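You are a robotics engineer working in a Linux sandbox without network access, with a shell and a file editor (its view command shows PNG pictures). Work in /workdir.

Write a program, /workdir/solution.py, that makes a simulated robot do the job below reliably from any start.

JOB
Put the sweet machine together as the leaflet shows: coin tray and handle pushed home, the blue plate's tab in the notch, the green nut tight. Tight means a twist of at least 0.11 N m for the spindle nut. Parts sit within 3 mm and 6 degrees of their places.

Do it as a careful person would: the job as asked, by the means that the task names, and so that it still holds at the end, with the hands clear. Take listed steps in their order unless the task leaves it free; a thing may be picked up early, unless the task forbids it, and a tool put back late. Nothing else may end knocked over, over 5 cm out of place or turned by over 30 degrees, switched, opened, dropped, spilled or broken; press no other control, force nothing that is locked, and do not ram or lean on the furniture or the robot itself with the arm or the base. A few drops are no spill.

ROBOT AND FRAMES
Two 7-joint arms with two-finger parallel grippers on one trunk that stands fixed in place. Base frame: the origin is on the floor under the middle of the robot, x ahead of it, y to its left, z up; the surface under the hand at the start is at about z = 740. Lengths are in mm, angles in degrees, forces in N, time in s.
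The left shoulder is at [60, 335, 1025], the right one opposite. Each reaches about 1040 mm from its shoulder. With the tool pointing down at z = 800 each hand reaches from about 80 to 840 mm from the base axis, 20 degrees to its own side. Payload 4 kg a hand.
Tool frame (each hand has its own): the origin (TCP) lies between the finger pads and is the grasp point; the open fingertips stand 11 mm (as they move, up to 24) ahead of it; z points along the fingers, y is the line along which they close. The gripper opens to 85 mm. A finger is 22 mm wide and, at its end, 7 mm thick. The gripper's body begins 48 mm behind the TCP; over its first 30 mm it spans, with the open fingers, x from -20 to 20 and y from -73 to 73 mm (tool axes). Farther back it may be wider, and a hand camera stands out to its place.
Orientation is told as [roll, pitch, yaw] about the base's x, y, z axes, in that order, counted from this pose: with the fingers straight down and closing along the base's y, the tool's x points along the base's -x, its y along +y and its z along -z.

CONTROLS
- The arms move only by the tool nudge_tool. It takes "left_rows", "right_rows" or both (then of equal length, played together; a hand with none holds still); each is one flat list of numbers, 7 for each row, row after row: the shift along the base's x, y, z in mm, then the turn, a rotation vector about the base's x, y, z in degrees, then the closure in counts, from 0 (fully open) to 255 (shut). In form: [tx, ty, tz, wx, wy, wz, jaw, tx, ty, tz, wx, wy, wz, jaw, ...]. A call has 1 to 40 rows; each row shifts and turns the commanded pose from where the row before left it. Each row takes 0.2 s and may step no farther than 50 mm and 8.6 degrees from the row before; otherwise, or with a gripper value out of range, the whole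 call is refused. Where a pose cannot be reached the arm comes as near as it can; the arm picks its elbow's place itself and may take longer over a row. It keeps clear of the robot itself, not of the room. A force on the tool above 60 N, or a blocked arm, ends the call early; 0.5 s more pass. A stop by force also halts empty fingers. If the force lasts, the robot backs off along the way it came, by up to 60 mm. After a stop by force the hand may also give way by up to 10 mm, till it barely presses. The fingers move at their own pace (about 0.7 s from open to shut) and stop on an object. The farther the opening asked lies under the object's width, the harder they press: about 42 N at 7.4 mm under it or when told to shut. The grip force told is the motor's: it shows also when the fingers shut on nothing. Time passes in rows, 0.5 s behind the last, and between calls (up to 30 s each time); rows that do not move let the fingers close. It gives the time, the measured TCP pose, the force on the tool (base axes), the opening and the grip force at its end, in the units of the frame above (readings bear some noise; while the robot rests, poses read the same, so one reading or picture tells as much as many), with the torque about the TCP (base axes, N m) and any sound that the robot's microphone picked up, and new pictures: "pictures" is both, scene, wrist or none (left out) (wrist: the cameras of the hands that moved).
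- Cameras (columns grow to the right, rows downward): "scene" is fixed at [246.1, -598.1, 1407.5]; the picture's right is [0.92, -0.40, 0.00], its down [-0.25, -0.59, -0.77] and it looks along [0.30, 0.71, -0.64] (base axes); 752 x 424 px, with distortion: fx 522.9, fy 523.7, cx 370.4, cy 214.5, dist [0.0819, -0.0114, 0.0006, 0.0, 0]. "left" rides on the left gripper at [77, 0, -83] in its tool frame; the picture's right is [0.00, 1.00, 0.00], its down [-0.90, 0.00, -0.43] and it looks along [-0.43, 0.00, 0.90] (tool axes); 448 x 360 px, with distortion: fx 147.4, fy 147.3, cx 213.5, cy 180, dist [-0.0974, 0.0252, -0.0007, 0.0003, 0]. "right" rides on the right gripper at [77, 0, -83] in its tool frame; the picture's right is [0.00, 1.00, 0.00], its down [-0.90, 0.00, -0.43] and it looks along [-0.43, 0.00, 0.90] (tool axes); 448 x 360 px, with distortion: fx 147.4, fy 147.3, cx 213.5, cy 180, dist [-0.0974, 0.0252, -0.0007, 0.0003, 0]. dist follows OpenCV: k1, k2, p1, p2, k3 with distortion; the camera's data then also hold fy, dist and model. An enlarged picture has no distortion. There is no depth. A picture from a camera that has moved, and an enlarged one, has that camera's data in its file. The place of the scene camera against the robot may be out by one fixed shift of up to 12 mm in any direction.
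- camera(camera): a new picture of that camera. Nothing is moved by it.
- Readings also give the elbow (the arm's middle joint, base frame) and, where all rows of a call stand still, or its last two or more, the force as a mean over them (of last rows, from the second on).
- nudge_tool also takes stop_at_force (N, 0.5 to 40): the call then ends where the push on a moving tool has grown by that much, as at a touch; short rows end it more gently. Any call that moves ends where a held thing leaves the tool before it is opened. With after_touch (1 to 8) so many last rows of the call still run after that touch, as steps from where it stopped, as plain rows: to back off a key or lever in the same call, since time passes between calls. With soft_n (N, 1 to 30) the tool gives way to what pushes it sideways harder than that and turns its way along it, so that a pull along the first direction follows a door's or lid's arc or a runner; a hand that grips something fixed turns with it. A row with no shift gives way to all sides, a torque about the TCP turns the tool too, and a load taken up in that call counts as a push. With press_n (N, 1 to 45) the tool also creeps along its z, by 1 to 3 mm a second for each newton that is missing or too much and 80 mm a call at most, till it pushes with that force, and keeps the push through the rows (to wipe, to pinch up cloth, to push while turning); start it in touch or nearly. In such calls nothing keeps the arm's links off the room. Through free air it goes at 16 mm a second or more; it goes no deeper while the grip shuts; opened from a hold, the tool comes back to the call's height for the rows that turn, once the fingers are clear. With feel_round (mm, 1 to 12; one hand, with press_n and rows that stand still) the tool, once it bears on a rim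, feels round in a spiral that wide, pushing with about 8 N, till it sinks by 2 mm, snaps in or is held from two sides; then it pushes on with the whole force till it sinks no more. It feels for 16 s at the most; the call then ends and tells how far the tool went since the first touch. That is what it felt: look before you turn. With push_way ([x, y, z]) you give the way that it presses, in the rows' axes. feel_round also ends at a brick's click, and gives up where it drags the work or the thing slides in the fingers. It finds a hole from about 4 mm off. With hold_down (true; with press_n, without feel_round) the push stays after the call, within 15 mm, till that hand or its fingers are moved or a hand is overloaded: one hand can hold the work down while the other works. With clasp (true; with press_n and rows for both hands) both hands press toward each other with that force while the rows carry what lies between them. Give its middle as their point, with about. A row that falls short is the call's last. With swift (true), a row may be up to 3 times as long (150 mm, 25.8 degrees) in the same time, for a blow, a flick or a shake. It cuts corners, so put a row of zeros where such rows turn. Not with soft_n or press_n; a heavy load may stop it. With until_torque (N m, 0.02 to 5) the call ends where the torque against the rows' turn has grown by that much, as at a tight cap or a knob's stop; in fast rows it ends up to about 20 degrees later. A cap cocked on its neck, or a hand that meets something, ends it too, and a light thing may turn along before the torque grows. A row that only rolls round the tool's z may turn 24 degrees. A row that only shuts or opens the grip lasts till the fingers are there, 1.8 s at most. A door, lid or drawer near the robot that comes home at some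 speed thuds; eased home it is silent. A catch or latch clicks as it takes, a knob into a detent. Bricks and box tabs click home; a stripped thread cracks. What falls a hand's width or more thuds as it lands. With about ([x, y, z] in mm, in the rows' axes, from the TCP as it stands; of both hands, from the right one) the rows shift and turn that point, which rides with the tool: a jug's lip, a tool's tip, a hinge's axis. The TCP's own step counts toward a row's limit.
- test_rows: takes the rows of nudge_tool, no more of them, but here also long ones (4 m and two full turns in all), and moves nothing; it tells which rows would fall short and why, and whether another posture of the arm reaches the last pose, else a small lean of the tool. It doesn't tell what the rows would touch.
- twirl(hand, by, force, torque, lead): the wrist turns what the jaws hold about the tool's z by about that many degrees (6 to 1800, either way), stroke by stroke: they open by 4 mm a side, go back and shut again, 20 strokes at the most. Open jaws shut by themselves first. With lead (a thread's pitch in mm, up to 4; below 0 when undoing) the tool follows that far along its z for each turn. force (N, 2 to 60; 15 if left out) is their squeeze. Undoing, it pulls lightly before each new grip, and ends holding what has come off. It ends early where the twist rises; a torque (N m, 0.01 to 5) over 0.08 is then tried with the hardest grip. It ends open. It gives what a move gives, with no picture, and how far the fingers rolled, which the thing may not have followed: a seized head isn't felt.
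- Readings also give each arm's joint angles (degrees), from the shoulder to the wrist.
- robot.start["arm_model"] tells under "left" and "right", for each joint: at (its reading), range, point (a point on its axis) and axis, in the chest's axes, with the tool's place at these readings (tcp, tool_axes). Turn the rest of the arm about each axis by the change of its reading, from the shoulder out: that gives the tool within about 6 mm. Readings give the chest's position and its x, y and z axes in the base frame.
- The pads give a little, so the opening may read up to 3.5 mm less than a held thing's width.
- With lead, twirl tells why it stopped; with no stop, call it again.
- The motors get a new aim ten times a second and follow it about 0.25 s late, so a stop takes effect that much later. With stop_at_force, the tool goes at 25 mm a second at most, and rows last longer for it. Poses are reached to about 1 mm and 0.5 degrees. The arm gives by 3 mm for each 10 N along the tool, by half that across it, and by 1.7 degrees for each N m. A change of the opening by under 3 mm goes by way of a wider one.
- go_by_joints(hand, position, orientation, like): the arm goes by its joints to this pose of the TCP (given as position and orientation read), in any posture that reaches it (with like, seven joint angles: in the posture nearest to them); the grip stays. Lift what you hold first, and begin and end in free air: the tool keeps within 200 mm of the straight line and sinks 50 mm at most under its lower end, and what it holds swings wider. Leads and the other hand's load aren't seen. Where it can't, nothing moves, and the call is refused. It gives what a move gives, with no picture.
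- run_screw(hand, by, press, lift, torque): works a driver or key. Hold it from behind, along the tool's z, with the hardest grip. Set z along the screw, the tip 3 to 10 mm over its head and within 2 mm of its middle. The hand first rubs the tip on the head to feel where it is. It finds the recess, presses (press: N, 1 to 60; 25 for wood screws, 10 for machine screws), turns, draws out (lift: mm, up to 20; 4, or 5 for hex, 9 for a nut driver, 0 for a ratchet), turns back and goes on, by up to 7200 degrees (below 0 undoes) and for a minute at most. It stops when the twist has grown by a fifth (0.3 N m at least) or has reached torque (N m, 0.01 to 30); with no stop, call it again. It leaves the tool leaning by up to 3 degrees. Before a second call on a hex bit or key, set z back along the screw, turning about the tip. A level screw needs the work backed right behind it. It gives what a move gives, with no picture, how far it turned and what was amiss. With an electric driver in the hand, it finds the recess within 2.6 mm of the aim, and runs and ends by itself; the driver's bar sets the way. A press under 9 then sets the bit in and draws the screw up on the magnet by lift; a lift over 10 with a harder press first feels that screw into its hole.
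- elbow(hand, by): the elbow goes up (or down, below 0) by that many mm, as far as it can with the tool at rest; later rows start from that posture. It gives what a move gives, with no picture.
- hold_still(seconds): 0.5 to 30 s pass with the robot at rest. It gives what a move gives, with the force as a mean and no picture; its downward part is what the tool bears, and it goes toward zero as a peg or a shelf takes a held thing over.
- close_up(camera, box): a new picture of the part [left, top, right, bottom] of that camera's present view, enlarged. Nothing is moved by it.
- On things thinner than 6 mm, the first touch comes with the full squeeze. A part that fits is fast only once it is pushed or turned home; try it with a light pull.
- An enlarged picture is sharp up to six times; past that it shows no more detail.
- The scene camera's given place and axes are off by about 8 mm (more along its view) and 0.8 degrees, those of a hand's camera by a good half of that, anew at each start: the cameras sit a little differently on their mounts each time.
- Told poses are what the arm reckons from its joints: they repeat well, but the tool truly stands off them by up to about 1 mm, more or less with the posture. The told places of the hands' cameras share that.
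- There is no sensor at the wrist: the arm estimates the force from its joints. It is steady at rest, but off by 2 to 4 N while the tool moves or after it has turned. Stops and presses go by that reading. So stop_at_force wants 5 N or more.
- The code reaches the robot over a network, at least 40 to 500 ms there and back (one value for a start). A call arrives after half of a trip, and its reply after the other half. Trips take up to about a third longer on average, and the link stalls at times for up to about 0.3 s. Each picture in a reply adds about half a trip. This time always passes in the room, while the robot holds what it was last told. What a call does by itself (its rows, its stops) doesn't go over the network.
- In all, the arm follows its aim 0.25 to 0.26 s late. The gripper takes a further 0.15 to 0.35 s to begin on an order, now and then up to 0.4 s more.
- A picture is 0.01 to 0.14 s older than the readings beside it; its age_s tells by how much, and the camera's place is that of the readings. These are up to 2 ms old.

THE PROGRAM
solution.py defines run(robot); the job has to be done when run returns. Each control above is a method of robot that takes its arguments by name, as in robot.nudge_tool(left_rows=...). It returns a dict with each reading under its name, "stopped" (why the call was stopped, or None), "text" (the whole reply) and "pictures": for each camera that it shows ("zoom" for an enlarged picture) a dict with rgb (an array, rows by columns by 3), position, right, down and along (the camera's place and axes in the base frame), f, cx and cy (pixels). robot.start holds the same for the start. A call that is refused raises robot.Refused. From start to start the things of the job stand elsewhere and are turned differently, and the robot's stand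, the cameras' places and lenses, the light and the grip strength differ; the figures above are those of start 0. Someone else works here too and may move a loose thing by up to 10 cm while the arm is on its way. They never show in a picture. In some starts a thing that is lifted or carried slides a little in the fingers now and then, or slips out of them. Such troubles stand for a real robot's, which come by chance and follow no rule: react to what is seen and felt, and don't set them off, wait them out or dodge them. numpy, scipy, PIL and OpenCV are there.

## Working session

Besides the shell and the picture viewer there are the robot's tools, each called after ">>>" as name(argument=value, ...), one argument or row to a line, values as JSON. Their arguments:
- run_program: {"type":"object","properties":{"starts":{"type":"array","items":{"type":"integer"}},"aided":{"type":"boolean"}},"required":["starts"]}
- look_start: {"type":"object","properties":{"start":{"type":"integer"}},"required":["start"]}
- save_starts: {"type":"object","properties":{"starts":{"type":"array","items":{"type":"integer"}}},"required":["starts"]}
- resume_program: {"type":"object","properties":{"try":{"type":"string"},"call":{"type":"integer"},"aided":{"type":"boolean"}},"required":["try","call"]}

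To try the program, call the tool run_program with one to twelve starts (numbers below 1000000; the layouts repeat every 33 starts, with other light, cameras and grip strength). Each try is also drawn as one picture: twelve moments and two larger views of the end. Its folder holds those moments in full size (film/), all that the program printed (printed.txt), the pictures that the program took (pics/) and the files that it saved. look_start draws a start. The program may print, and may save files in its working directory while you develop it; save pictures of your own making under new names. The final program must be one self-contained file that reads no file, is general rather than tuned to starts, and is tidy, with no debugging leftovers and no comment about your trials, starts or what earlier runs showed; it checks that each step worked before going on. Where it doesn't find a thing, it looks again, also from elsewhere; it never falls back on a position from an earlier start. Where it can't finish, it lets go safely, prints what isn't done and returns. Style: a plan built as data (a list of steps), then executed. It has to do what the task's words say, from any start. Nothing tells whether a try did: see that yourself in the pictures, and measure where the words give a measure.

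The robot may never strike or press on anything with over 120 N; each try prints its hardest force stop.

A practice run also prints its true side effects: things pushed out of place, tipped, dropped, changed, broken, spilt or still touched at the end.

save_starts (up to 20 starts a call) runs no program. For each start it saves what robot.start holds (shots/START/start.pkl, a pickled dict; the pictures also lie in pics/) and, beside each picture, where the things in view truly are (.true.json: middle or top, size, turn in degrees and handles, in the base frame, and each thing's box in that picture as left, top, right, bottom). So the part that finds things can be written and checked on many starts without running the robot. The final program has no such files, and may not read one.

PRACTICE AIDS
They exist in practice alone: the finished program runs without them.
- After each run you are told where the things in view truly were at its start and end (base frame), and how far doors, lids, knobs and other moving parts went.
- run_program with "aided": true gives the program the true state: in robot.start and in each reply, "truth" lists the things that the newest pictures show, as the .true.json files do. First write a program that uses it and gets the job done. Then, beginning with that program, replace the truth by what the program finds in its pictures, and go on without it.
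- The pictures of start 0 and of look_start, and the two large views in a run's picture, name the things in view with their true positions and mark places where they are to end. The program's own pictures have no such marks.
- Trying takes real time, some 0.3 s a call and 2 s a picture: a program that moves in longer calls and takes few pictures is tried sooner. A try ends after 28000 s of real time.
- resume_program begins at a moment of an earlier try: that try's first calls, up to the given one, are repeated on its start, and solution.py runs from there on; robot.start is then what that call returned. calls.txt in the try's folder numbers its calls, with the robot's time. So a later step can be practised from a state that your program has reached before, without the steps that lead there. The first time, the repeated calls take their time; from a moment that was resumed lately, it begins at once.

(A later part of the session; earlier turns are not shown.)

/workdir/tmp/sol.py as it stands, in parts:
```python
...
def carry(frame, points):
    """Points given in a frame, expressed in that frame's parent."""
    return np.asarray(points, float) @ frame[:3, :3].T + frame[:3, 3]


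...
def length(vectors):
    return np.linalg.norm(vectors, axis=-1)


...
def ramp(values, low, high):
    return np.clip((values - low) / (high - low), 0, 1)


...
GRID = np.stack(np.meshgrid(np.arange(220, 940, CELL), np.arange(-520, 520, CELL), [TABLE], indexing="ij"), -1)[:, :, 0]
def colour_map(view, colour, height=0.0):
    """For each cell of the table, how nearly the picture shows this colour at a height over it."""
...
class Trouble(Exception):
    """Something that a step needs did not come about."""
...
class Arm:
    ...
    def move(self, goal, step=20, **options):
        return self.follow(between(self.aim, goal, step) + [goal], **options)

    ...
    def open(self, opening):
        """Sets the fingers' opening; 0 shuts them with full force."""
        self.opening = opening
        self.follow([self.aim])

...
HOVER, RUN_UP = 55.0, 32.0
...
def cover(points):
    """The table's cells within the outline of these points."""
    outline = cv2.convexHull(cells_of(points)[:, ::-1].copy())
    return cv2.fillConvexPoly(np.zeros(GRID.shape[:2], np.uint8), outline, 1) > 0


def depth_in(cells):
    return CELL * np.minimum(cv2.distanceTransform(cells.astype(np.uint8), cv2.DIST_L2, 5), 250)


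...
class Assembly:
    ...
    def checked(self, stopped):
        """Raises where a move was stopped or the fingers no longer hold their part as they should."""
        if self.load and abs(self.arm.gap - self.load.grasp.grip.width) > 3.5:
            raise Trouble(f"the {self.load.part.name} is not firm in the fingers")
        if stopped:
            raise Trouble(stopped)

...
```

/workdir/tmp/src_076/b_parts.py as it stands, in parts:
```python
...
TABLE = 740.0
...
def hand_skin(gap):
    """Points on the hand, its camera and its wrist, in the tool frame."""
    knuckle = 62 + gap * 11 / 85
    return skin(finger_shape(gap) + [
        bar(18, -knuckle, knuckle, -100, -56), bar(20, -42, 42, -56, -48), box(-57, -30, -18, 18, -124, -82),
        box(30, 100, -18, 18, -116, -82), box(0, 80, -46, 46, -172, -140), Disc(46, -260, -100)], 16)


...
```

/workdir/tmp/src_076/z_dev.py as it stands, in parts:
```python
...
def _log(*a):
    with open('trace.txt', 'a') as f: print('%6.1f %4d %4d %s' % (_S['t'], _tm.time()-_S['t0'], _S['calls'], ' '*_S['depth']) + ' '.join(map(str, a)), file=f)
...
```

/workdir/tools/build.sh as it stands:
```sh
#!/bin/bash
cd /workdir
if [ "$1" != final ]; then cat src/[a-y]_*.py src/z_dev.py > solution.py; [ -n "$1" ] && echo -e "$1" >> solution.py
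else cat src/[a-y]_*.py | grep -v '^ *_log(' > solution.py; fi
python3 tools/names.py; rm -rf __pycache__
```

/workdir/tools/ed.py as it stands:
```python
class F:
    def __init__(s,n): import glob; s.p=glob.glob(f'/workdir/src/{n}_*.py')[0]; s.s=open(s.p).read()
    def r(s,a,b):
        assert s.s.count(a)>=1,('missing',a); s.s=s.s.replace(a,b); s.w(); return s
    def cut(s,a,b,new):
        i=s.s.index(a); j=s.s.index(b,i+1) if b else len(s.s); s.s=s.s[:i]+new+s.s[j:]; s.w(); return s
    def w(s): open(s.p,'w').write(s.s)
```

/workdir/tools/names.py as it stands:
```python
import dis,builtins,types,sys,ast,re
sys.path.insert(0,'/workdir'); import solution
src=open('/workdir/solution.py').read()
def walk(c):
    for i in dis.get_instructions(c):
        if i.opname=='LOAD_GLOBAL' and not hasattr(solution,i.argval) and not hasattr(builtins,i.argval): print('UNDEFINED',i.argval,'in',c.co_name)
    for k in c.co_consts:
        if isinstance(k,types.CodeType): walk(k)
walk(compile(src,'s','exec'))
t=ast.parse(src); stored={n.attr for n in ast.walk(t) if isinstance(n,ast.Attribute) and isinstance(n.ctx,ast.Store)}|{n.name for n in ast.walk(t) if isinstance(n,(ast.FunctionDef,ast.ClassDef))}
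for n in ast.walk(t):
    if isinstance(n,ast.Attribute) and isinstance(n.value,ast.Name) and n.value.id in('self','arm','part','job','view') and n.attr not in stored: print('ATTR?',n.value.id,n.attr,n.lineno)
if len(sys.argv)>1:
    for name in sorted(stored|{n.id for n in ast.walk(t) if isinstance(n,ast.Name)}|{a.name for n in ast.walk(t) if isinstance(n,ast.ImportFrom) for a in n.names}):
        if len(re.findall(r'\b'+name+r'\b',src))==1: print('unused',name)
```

View /workdir/tmp/a.png

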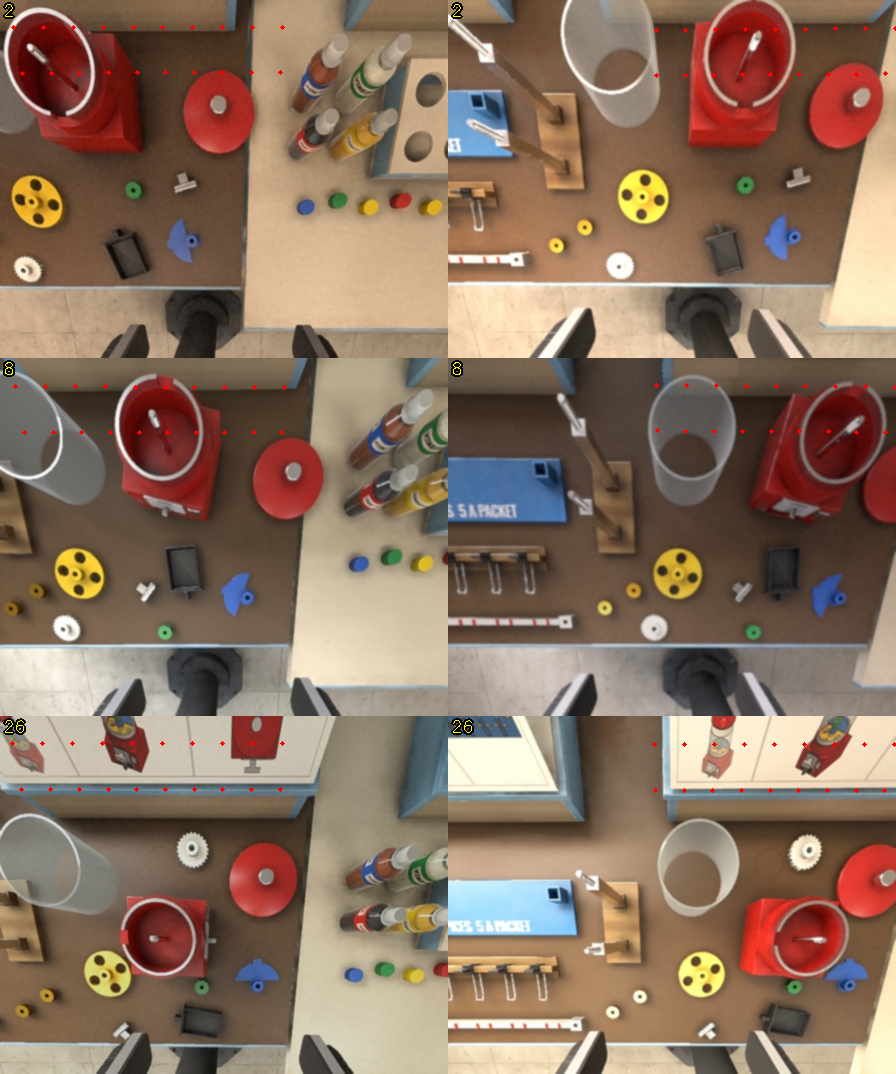

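```bash
cd /workdir/tools && sed -n 88,100p ../src/b_parts.py && cat > /tmp/e.py <<'E'
from ed import F
F('b').r('''BARE = ((-0.7, 0.45), (-0.08, 0.12), (-0.1, 0.08))
''','''BARE = ((-0.7, 0.45), (-0.08, 0.12), (-0.1, 0.08))
PLINTH_RIM = ((-0.35, 0.6), (-0.5, -0.32), (0.22, 0.43))
''')
e=F('e')
e.r('''TALLEST_STRANGER = TABLE + 215
''','''TALLEST_STRANGER = TABLE + 215
RIM_HEIGHT, LEAFLET_FOOT, LEAFLET_FACING = 78, TABLE + 100, np.array([-0.9, 0, 0.42])
''')
e.r('''    Doubt is how far the parts may truly be from their frames.
''','''    Doubt is how far the parts may truly be from their frames. The leaflet's plinth begins at far_side.
    Bumps are the tool poses in which a hand has met something unforeseen.
''')
e.r('''        self.strange, self.work_area = self.strange_depth > 0, None
''','''        self.strange, self.work_area = self.strange_depth > 0, None
        self.far_side, self.bumps = GRID[-1, 0, 0], []

    def find_plinth(self, views, beyond):
        rim = np.max([colour_map(view, PLINTH_RIM, RIM_HEIGHT) for view in views], 0)
        rows = (rim[:, np.abs(GRID[0, :, 1]) < 150].mean(1) > 0.4) & (GRID[:, 0, 0] > beyond)
        if rows.any():
            self.far_side = GRID[np.argmax(rows), 0, 0]
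''')
e.r('''        under = np.any([cover(points) for points in skins], 0)
''','''        self.find_plinth(views, np.vstack(skins)[:, 0].max())
        under = np.any([cover(points) for points in skins], 0)
''')
e.r('''        free = depth_in(~np.isin(regions, regions[under & (regions > 0)])) < 14
''','''        free = (depth_in(~np.isin(regions, regions[under & (regions > 0)])) < 14) & (GRID[..., 0] < self.far_side)
''')
e.r('''        """How near points may come to the parts, up to 40."""
        least = 40.0
''','''        """How near points may come to the parts, the leaflet and its plinth, up to 40."""
        from_foot = points - (self.far_side, 0, LEAFLET_FOOT)
        least = np.maximum(-from_foot[:, 0], from_foot @ LEAFLET_FACING).min(initial=40.0)
''')
e.r('''        return 3 * ramp(room, 15, 0) ** 2 + straying / 20
''','''        bumps = sum(length(points - carry(bump, hand_skin(opening))).max() < 1.5 * RUN_UP for bump in self.bumps)
        return 3 * ramp(room, 15, 0) ** 2 + straying / 20 + 3 * bumps
''')
F('f').r('''        self.checked(self.arm.move(tool, 5, stop_at_force=14))
        self.arm.open(0)
        x, _, z''','''        if stopped := self.arm.move(tool, 5, stop_at_force=14):
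            self.layout.bumps.append(self.arm.tool)
            raise Trouble(stopped)
        self.arm.open(0)
        x, _, z''')
E
PYTHONPATH=.:$PYTHONPATH python3 /tmp/e.py; cat ../src/z_dev.py | head -90; python3 --version; ls
```

```text
# Ranges of log(green), log(red / green) and log(blue / green), each counted from the table's.
RED = ((-1.2, 0.2), (0.4, 1.6), (-0.1, 0.4))
YELLOW = ((0.35, 1.3), (-0.4, 0.15), (-1.3, -0.2))
BLUE = ((-0.4, 0.7), (-1.0, -0.35), (0.5, 1.1))
GREEN = ((-0.3, 0.9), (-1.2, -0.5), (-0.5, -0.05))
WHITE = ((0.55, 1.6), (-0.38, -0.09), (0.06, 0.32))
CHROME = ((0.3, 1.6), (-0.38, -0.07), (0.06, 0.32))
GLASS = ((0.1, 1.3), (-0.35, -0.09), (0.08, 0.3))
BLACK = ((-1.2, 0.1), (-0.35, -0.1), (0.11, 0.32))
BARE = ((-0.7, 0.45), (-0.08, 0.12), (-0.1, 0.08))

TEETH = [Block(carry(flat(yaw=spin), [(24, -3.06, 0), (28.1, -0.96, 0), (28.1, 0.96, 0), (24, 3.06, 0)]), 0, 8)
         for spin in range(0, 360, 15)]


# ---- development logging (not part of the final program)
import pickle as _pk, time as _tm, traceback as _tb
_S = dict(t=0, calls=0, depth=0, views=[], t0=_tm.time(), truth={}, job=None, troubles=0)
_TN = {BASE:'sweet machine base',TRAY:'coin tray',HANDLE:'wing handle',GEAR:'drive gear',WHEEL:'pocket wheel',PLATE:'cover plate',NUT:'spindle nut',GLOBE:'sweet machine globe',LID:'sweet machine lid'}
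def _f(a, n=1): return '[' + ' '.join('%.*f' % (n, x) for x in np.ravel(a)) + ']'
def _P(F):
    if F is None: return 'None'
    return _f(F[:3,3]) + (' h%.1f t%.1f' % (heading_of(F), 180-lean_of(F)) if F[2,2] < 0 else ' y%.1f l%.1f' % (yaw_of(F), lean_of(F)))
def _s(a):
    if isinstance(a, Part): return a.name
    if isinstance(a, Arm): return a.side
    if isinstance(a, np.ndarray): return _P(a) if a.shape == (4,4) else _f(a) if a.size < 13 else 'arr'
    if isinstance(a, float): return '%.2f' % a
    if isinstance(a, Stand): return 'Stand(%.1f %s %s)' % (a.cost, _P(a.frame), _s(a.blockers))
    if isinstance(a, (list, tuple)): return '(' + ','.join(map(_s, a)) + ')' if len(a) < 8 else 'list%d' % len(a)
    return str(a)[:90] if isinstance(a, (str, int, type(None), np.bool_)) else '.'
def _log(*a):
    with open('trace.txt', 'a') as f: print('%6.1f %4d %4d %s' % (_S['t'], _tm.time()-_S['t0'], _S['calls'], ' '*_S['depth']) + ' '.join(map(str, a)), file=f)
def _wrap(cls, name):
    fn = getattr(cls, name)
    def w(self, *a, **k):
        _log('>', name, *map(_s, a)); _S['depth'] += 1
        try: r = fn(self, *a, **k)
        except Trouble as e:
            if not hasattr(e, 'seen'): e.seen = 1; _log('TROUBLE', e); _S['troubles'] += 1
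            raise
        finally: _S['depth'] -= 1
        if r is not None: _log('<', name, _s(r))
        if name == 'measure_load':
            d = self.load.held @ self.load.grasp.grip.tool; _log('  HELD', self.load.part.name, _f(self.load.held[:3,3]-inverse(self.load.grasp.grip.tool)[:3,3], 2), _f(turn_of(d)))
        return r
    setattr(cls, name, w)
for _n in [n for n in vars(Assembly) if not n.startswith('_') and n not in ('use','checked','view_of','place','route','fitting_grasp','search','tool_at','seat','way_to','over_nut','sunk','loose')]: _wrap(Assembly, _n)
_wrap(Layout, 'best_stand'); _wrap(Arm, 'unwind')
PLAN = [st._replace(action=getattr(Assembly, st.action.__name__)) for st in PLAN]
_vi = View.__init__
def _vinit(self, picture, mount, screens=()):
    _vi(self, picture, mount, screens); self.n = len(_S['views']); j = _S['job']
    _S['views'].append(dict(pic={**picture, 'rgb': cv2.imencode('.png', picture['rgb'])[1]}, mount=mount, tool=j.arm.tool, gap=j.arm.gap, side=j.arm.side, fits=[], t=_S['t'],
        frames={p.name: F.copy() for p, F in j.frames.items()}, load=j.load and (j.load.part.name, j.load.held, j.load.grasp.grip.tool), truth=dict(_S['truth'])))
View.__init__ = _vinit
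_bf = best_fit
def best_fit(view, part, guesses, spread, pivot=None):
    r = _bf(view, part, guesses, spread, pivot)
    _S['views'][view.n]['fits'].append((part.name, r.score, r.frame, guesses[0] if len(guesses) else None, spread))
    t = _S['truth'].get(_TN[part]); e = ''
    if t and r.frame is not None: e = 'TRUE d%s y%.0f l%.0f' % (_f(carry(r.frame, part.middle*(1,1,0))[:2]-t['centre'][:2]), t['yaw'], t['tilt']) + ' z%.0f' % t['foot_top_z'][0]
    _log('  FIT v%d' % view.n, part.name, '%.2f' % r.score, _P(r.frame), 'n%d' % len(guesses), e)
    return r
_ft = fit
def fit(views, part, guess, spread, reaches, pivot=None):
    r = _ft(views, part, guess, spread, reaches, pivot)
    if len(spread) > 6: _log('  MOUNT', _f(r[1], 2))
    return r
class _Robot:
    def __init__(self, r): self.r = r; self.start = r.start; self.Refused = r.Refused
    def __getattr__(self, name):
        def call(**k):
            try: r = getattr(self.r, name)(**k)
            except self.r.Refused as e: _log('REFUSED', name, e); raise
            _S['calls'] += 1; _S['t'] = r.get('t', _S['t'])
            if r.get('truth'): _S['truth'].update({t['name']: t for t in r['truth']})
            if name == 'test_rows' and 'every row is in reach' not in r: _log('  TEST', r['text'][:260].replace('\n', ' '))
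            if name in ('nudge_tool', 'go_by_joints', 'hold_still'):
                h = k.get('hand') or ('left' if 'left_rows' in k else 'right' if 'right_rows' in k else _S['job'].arm.side); rows = np.reshape(k.get(h+'_rows', []), (-1, 7))
                x = [(q, r[q]) for q in r if not q.startswith(('stopped','left_','right_','chest','right joints','left joints')) and q not in ('text','pictures','truth','t')]
                _log('  .', name[0], h[0], len(rows), _f(rows[:, :3].sum(0)), {q: v for q, v in k.items() if 'rows' not in q and np.size(v) == 1} or '', '->', _f(r[h+'_position']), _f(r[h+'_orientation']), 'e', _f(np.array(r[h+'_position'])-_S['job'].arms[h].aim[:3,3]-rows[:, :3].sum(0)), 'F', _f(r[h+'_ft_force'], 0), 'Tz', r[h+'_ft_torque'][2], 'g', r[h+'_finger_gap'], '%.0f' % r[h+'_gripper_force'], 'q', _f(r[h+'_joint angles'], 0), (r['stopped'] or '')[11:100], x or '')
            return r
        return call
_ai = Assembly.__init__
def _ainit(self, robot): _S['job'] = self; _ai(self, robot)
Assembly.__init__ = _ainit
_run = run
def run(robot):
    try: _run(_Robot(robot))
    except Exception: _log(_tb.format_exc()); print(_tb.format_exc()[-700:])
    finally:
        L = _S['job'].layout
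        _pk.dump(dict(views=_S['views'], maps=(L.bare_depth, L.strange_depth, L.strange)), open('views.pkl', 'wb')); print('t', _S['t'], 'real', round(_tm.time()-_S['t0']), 'views', len(_S['views']))
Python 3.13.15
brief.sh
build.sh
cal.py
cal2.py
cand.py
con.py
dev.py
ed.py
fill.py
gain.py
gates.py
gr.py
lay.py
lay2.py
logm.py
m1.py
m2.py
m3.py
m4.py
mk.sh
mont.py
moved.py
names.py
near.py
off.py
own.py
perch.py
post.py
pp.py
q.py
ref2.py
refine.py
sc.py
state.py
stray.py
sum.sh
sv.py
t1.py
t10.py
t11.py
t12.py
t13.py
t2.py
t3.py
t4.py
t5.py
t6.py
t7.py
t8.py
t9.py
th.py
tilts.py
tr.sh
vis0.py
wide.py
```

```bash
cd /workdir/tools && cat > /tmp/e.py <<'E'
from ed import F
e=F('e')
e.r('''        self.find_plinth(views, np.vstack(skins)[:, 0].max())
''','''        if self.work_area is None:
            self.work_area = cover(np.vstack(skins + [arm.shoulder for arm in self.arms]))
            self.find_plinth(views, np.vstack(skins)[:, 0].max())
''')
e.r('''        if self.work_area is None:
            self.work_area = cover(np.vstack(skins + [arm.shoulder for arm in self.arms]))
        outside =''','''        outside =''')
e.r('''            self.far_side = GRID[np.argmax(rows), 0, 0]
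''','''            self.far_side = GRID[np.argmax(rows), 0, 0]
        _log('PLINTH', self.far_side)
''')
E
PYTHONPATH=.:$PYTHONPATH python3 /tmp/e.py; cd ..; grep -n "TROUBLE" runs/076_start25/trace.txt runs/076_start55/trace.txt; n=$(grep -n TROUBLE runs/076_start25/trace.txt | head -1 | cut -d: -f1); sed -n "$((n-22)),$((n+2))p" runs/076_start25/trace.txt | cut -c1-220; grep "VERIFY cover" runs/076_start25/trace.txt
```

```text
runs/076_start25/trace.txt:727: 766.8  810  361   TROUBLE the cover plate does not sit right
runs/076_start55/trace.txt:206: 159.7  209  107     TROUBLE the spindle nut is not where it was
 766.8  802  357    > face spindle nut
 766.8  802  357     > measure base
 766.8  804  358        FIT v89 base 1.15 [632.7 -86.6 740.3] y-99.6 l0.1 n3 TRUE d[0.8 -1.1] y-99 l0 z740
 766.8  804  358     < measure 0.83
 766.8  804  358    > seating spindle nut [632.7 -86.6 870.0] y-9.1 l0.0
 766.8  806  359       FIT v90 spindle nut 1.13 [632.6 -86.6 871.1] y-9.0 l0.7 n1 TRUE d[0.6 -1.6] y171 l0 z870
 766.8  806  359     SEATING spindle nut 1.13 False
 766.8  806  359    < seating True
 766.8  806  359    VERIFY spindle nut [-0.0 -0.0 1.1] [-0.0 -0.8 90.6] 1.3
 766.8  806  359   < is_home True
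 766.8  806  359  > verify cover plate
 766.8  806  359   > is_home cover plate (0,0,0) 2.90
 766.8  806  359    > face cover plate
 766.8  806  359     > measure base
 766.8  808  360        FIT v91 base 1.15 [632.7 -86.7 740.2] y-99.6 l0.1 n3 TRUE d[0.8 -1.2] y-99 l0 z740
 766.8  808  360     < measure 0.09
 766.8  808  360    > seating cover plate [632.7 -86.7 855.0] y-99.4 l0.0
 766.8  810  361       FIT v92 cover plate 0.98 [632.7 -86.6 857.1] y-99.5 l3.1 n1 TRUE d[1.1 -1.6] y-100 l2 z853
 766.8  810  361     SEATING cover plate 0.98 False
 766.8  810  361    < seating True
 766.8  810  361    VERIFY cover plate [-0.1 -0.1 2.1] [0.5 -3.1 0.1] 3.0
 766.8  810  361   < is_home False
 766.8  810  361   TROUBLE the cover plate does not sit right
 766.8  810  361 > recover
 766.8  810  361  > free_hand
 524.6  537  266    VERIFY cover plate [-0.1 0.2 0.2] [-1.7 0.9 0.2] -1.2
 766.8  810  361    VERIFY cover plate [-0.1 -0.1 2.1] [0.5 -3.1 0.1] 3.0
 832.1  876  395    VERIFY cover plate [-0.0 0.0 -1.3] [-0.9 0.4 -0.5] -2.0
```

```bash
cd /workdir; n=$(grep -n "TROUBLE the spindle nut is not where" runs/076_start55/trace.txt | head -1 | cut -d: -f1); sed -n "$((n-16)),$((n+2))p" runs/076_start55/trace.txt | cut -c1-200; grep "FIT.*spindle nut" runs/076_start55/trace.txt | cut -c1-160 | head -20
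```

```text
 154.9  202  102     FIT v47 wing handle 0.97 [429.9 128.5 740.0] y31.8 l0.0 n3 TRUE d[-0.0 -0.6] y32 l0 z740
 154.9  202  102   GENUINE 0.97 0.1 1.02
 154.9  202  102  < is_genuine True
 154.9  202  102 > make_room
 154.9  202  102  > best_stand list8
 154.9  202  102  < best_stand Stand(1.1 [648.3 -1.0 740.0] y-121.7 l0.1 (spindle nut))
 154.9  202  102  > make_way spindle nut
 154.9  202  102  > shift_aside spindle nut .
 154.9  202  102   > take spindle nut .
 154.9  203  102    > travel [501.9 69.3 821.9] h-72.0 t0.0
 159.7  205  104       . n l 13 [11.9 -110.7 -248.1]  -> [502.6 68.6 820.3] [0.2 0.0 108.2] e [0.7 -0.7 -1.6] F [-4 -1 3] Tz -0.27 g 44.4 0 q [42 42 19 91 -17 50 55]  
 159.7  205  104    > measure spindle nut
 159.7  206  105       FIT v48 spindle nut 0.03 [517.6 95.6 740.0] y2.1 l0.0 n3 TRUE d[5.6 -46.4] y-54 l0 z740
 159.7  208  107     > sightings . spindle nut [510.0 141.2 740.0] y0.0 l0.0 ([-0.0 -0.0 0.0] y0.0 l0.0)
 159.7  208  107     < sightings .
 159.7  209  107       FIT v50 spindle nut 1.17 [511.7 141.4 740.0] y-9.3 l0.0 n3 TRUE d[-0.3 -0.6] y-54 l0 z740
 159.7  209  107     TROUBLE the spindle nut is not where it was
 159.7  209  107 > recover
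 159.7  209  107  > free_hand
  18.8   47   15    FIT v8 spindle nut 1.09 [503.0 68.1 737.0] y-2.7 l0.0 n3 TRUE d[1.0 -1.9] y-48 l0 z740
  18.8   47   15    FIT v8 spindle nut 1.08 [503.1 67.7 738.0] y-2.7 l0.0 n3 TRUE d[1.1 -2.3] y-48 l0 z740
  18.8   47   15    FIT v8 spindle nut 1.09 [503.3 67.2 739.0] y-2.8 l0.0 n3 TRUE d[1.3 -2.8] y-48 l0 z740
  43.3   81   24    FIT v13 spindle nut 1.13 [504.6 69.4 743.5] y-5.3 l0.0 n3 TRUE d[2.6 -0.6] y-48 l0 z740
  43.3   82   24    FIT v13 spindle nut 1.13 [504.9 70.0 746.2] y-4.7 l0.0 n3 TRUE d[2.9 0.0] y-48 l0 z740
  43.3   83   24    FIT v13 spindle nut 1.13 [505.1 70.4 747.6] y-3.3 l0.0 n3 TRUE d[3.1 0.4] y-48 l0 z740
 122.0  163   79    FIT v36 spindle nut 1.09 [503.6 72.6 740.1] y-3.1 l0.0 n3 TRUE d[1.6 2.6] y-48 l0 z740
 145.8  194   96    FIT v45 spindle nut 1.10 [501.9 69.3 740.0] y-4.5 l0.0 n3 TRUE d[-0.1 -0.7] y-48 l0 z740
 159.7  206  105       FIT v48 spindle nut 0.03 [517.6 95.6 740.0] y2.1 l0.0 n3 TRUE d[5.6 -46.4] y-54 l0 z740
 159.7  209  107       FIT v50 spindle nut 1.17 [511.7 141.4 740.0] y-9.3 l0.0 n3 TRUE d[-0.3 -0.6] y-54 l0 z740
 211.3  269  143     FIT v68 spindle nut 1.13 [511.7 140.9 740.0] y-9.5 l0.0 n3 TRUE d[-0.3 -1.1] y-54 l0 z740
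 224.5  279  152        FIT v71 spindle nut 1.12 [511.9 140.8 740.1] y-9.4 l0.0 n3 TRUE d[-0.1 -1.2] y-54 l0 z740
 246.3  297  164        FIT v72 spindle nut 1.14 [495.9 -4.1 740.1] y-9.4 l0.0 n3 TRUE d[-0.1 -1.1] y-54 l0 z740
 525.1  573  313      FIT v106 spindle nut 1.13 [496.2 -4.0 740.1] y-9.2 l0.0 n3 TRUE d[0.2 -1.0] y-54 l0 z740
 541.5  589  323      FIT v108 spindle nut 1.16 [627.2 -16.5 908.6] y14.1 l0.5 n1 TRUE d[0.2 -1.5] y-31 l0 z908
 547.4  594  327      FIT v109 spindle nut 1.16 [647.8 -1.8 887.3] y13.7 l0.2 n1 TRUE d[-0.2 -1.8] y-31 l1 z887
 557.2  606  335       FIT v111 spindle nut 1.22 [647.9 -1.4 878.5] y13.5 l0.6 n1 TRUE d[-0.1 -1.4] y-31 l0 z878
 562.0  611  339     FIT v113 spindle nut 1.14 [647.5 -1.3 878.2] y13.7 l0.4 n1 TRUE d[-0.5 -1.3] y-31 l0 z878
 720.4  788  393       FIT v115 spindle nut 1.15 [647.6 -1.6 870.8] y13.7 l0.6 n1 TRUE d[-0.4 -1.6] y-31 l0 z870
```

```bash
cd /workdir; tools/build.sh; cat tools/sum.sh; cat tools/off.py | head -30
```

```text
#!/bin/bash
# sum.sh RUNNO [pattern]: key lines of all traces of a run
for r in /workdir/runs/$1*; do echo "== $(basename $r)"; grep -E "${2:-TROUBLE|TEST|sound|REFUSED|Error|> drag|> shift_aside}" $r/trace.txt | cut -c1-7,13- | sed -E 's/ +/ /g; s/ q \[[^]]*\]//; s/\.0([] ])/\1/g' | cut -c1-${3:-200}; done
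# final offsets (truth) in the base's frame, and globe/lid offsets in the releasing tool's axes
from sv import *
for r in sorted(sum([glob.glob(f'/workdir/runs/{a}*/views.pkl') for a in sys.argv[1:]],[])):
    V=pickle.load(open(r,'rb'))['views']; T=V[-1]['truth']; c=lambda p:np.array(T[TN[p]]['centre'])
    if c(LID)[2]<950: continue
    B=flat(*np.mean([c(GEAR),c(WHEEL),c(NUT)],0)[:2],0,T[TN[BASE]]['yaw']); o=[]
    for p in (TRAY,HANDLE): o.append('%s %s'%(p.name[-4:],np.round(carry(inverse(B),c(p))[:2],1)))
    for p in (GLOBE,LID):
        i=[k for k,d in enumerate(V) if d['load'] and d['load'][0]==p.name][-1]; R=V[i]['tool']
        R=flat(yaw=heading_of(R))[:3,:3]; f=V[i+1]['fits'][0][2]; g=V[i]['tool']@V[i]['load'][1]
        o.append('%s%s true %s seen %s side %d gap %.1f'%(p.name,V[i]['side'][0],np.round((c(p)-B[:3,3])@R,1)[:2],np.round((f-V[i]['frames']['base'])[:3,3]@R,1)[:2],((g-V[i]['tool'])[:3,3]@R)[1],V[i]['gap']))
    print(r.split('/')[3].replace('_start','/'),' | '.join(o))
```

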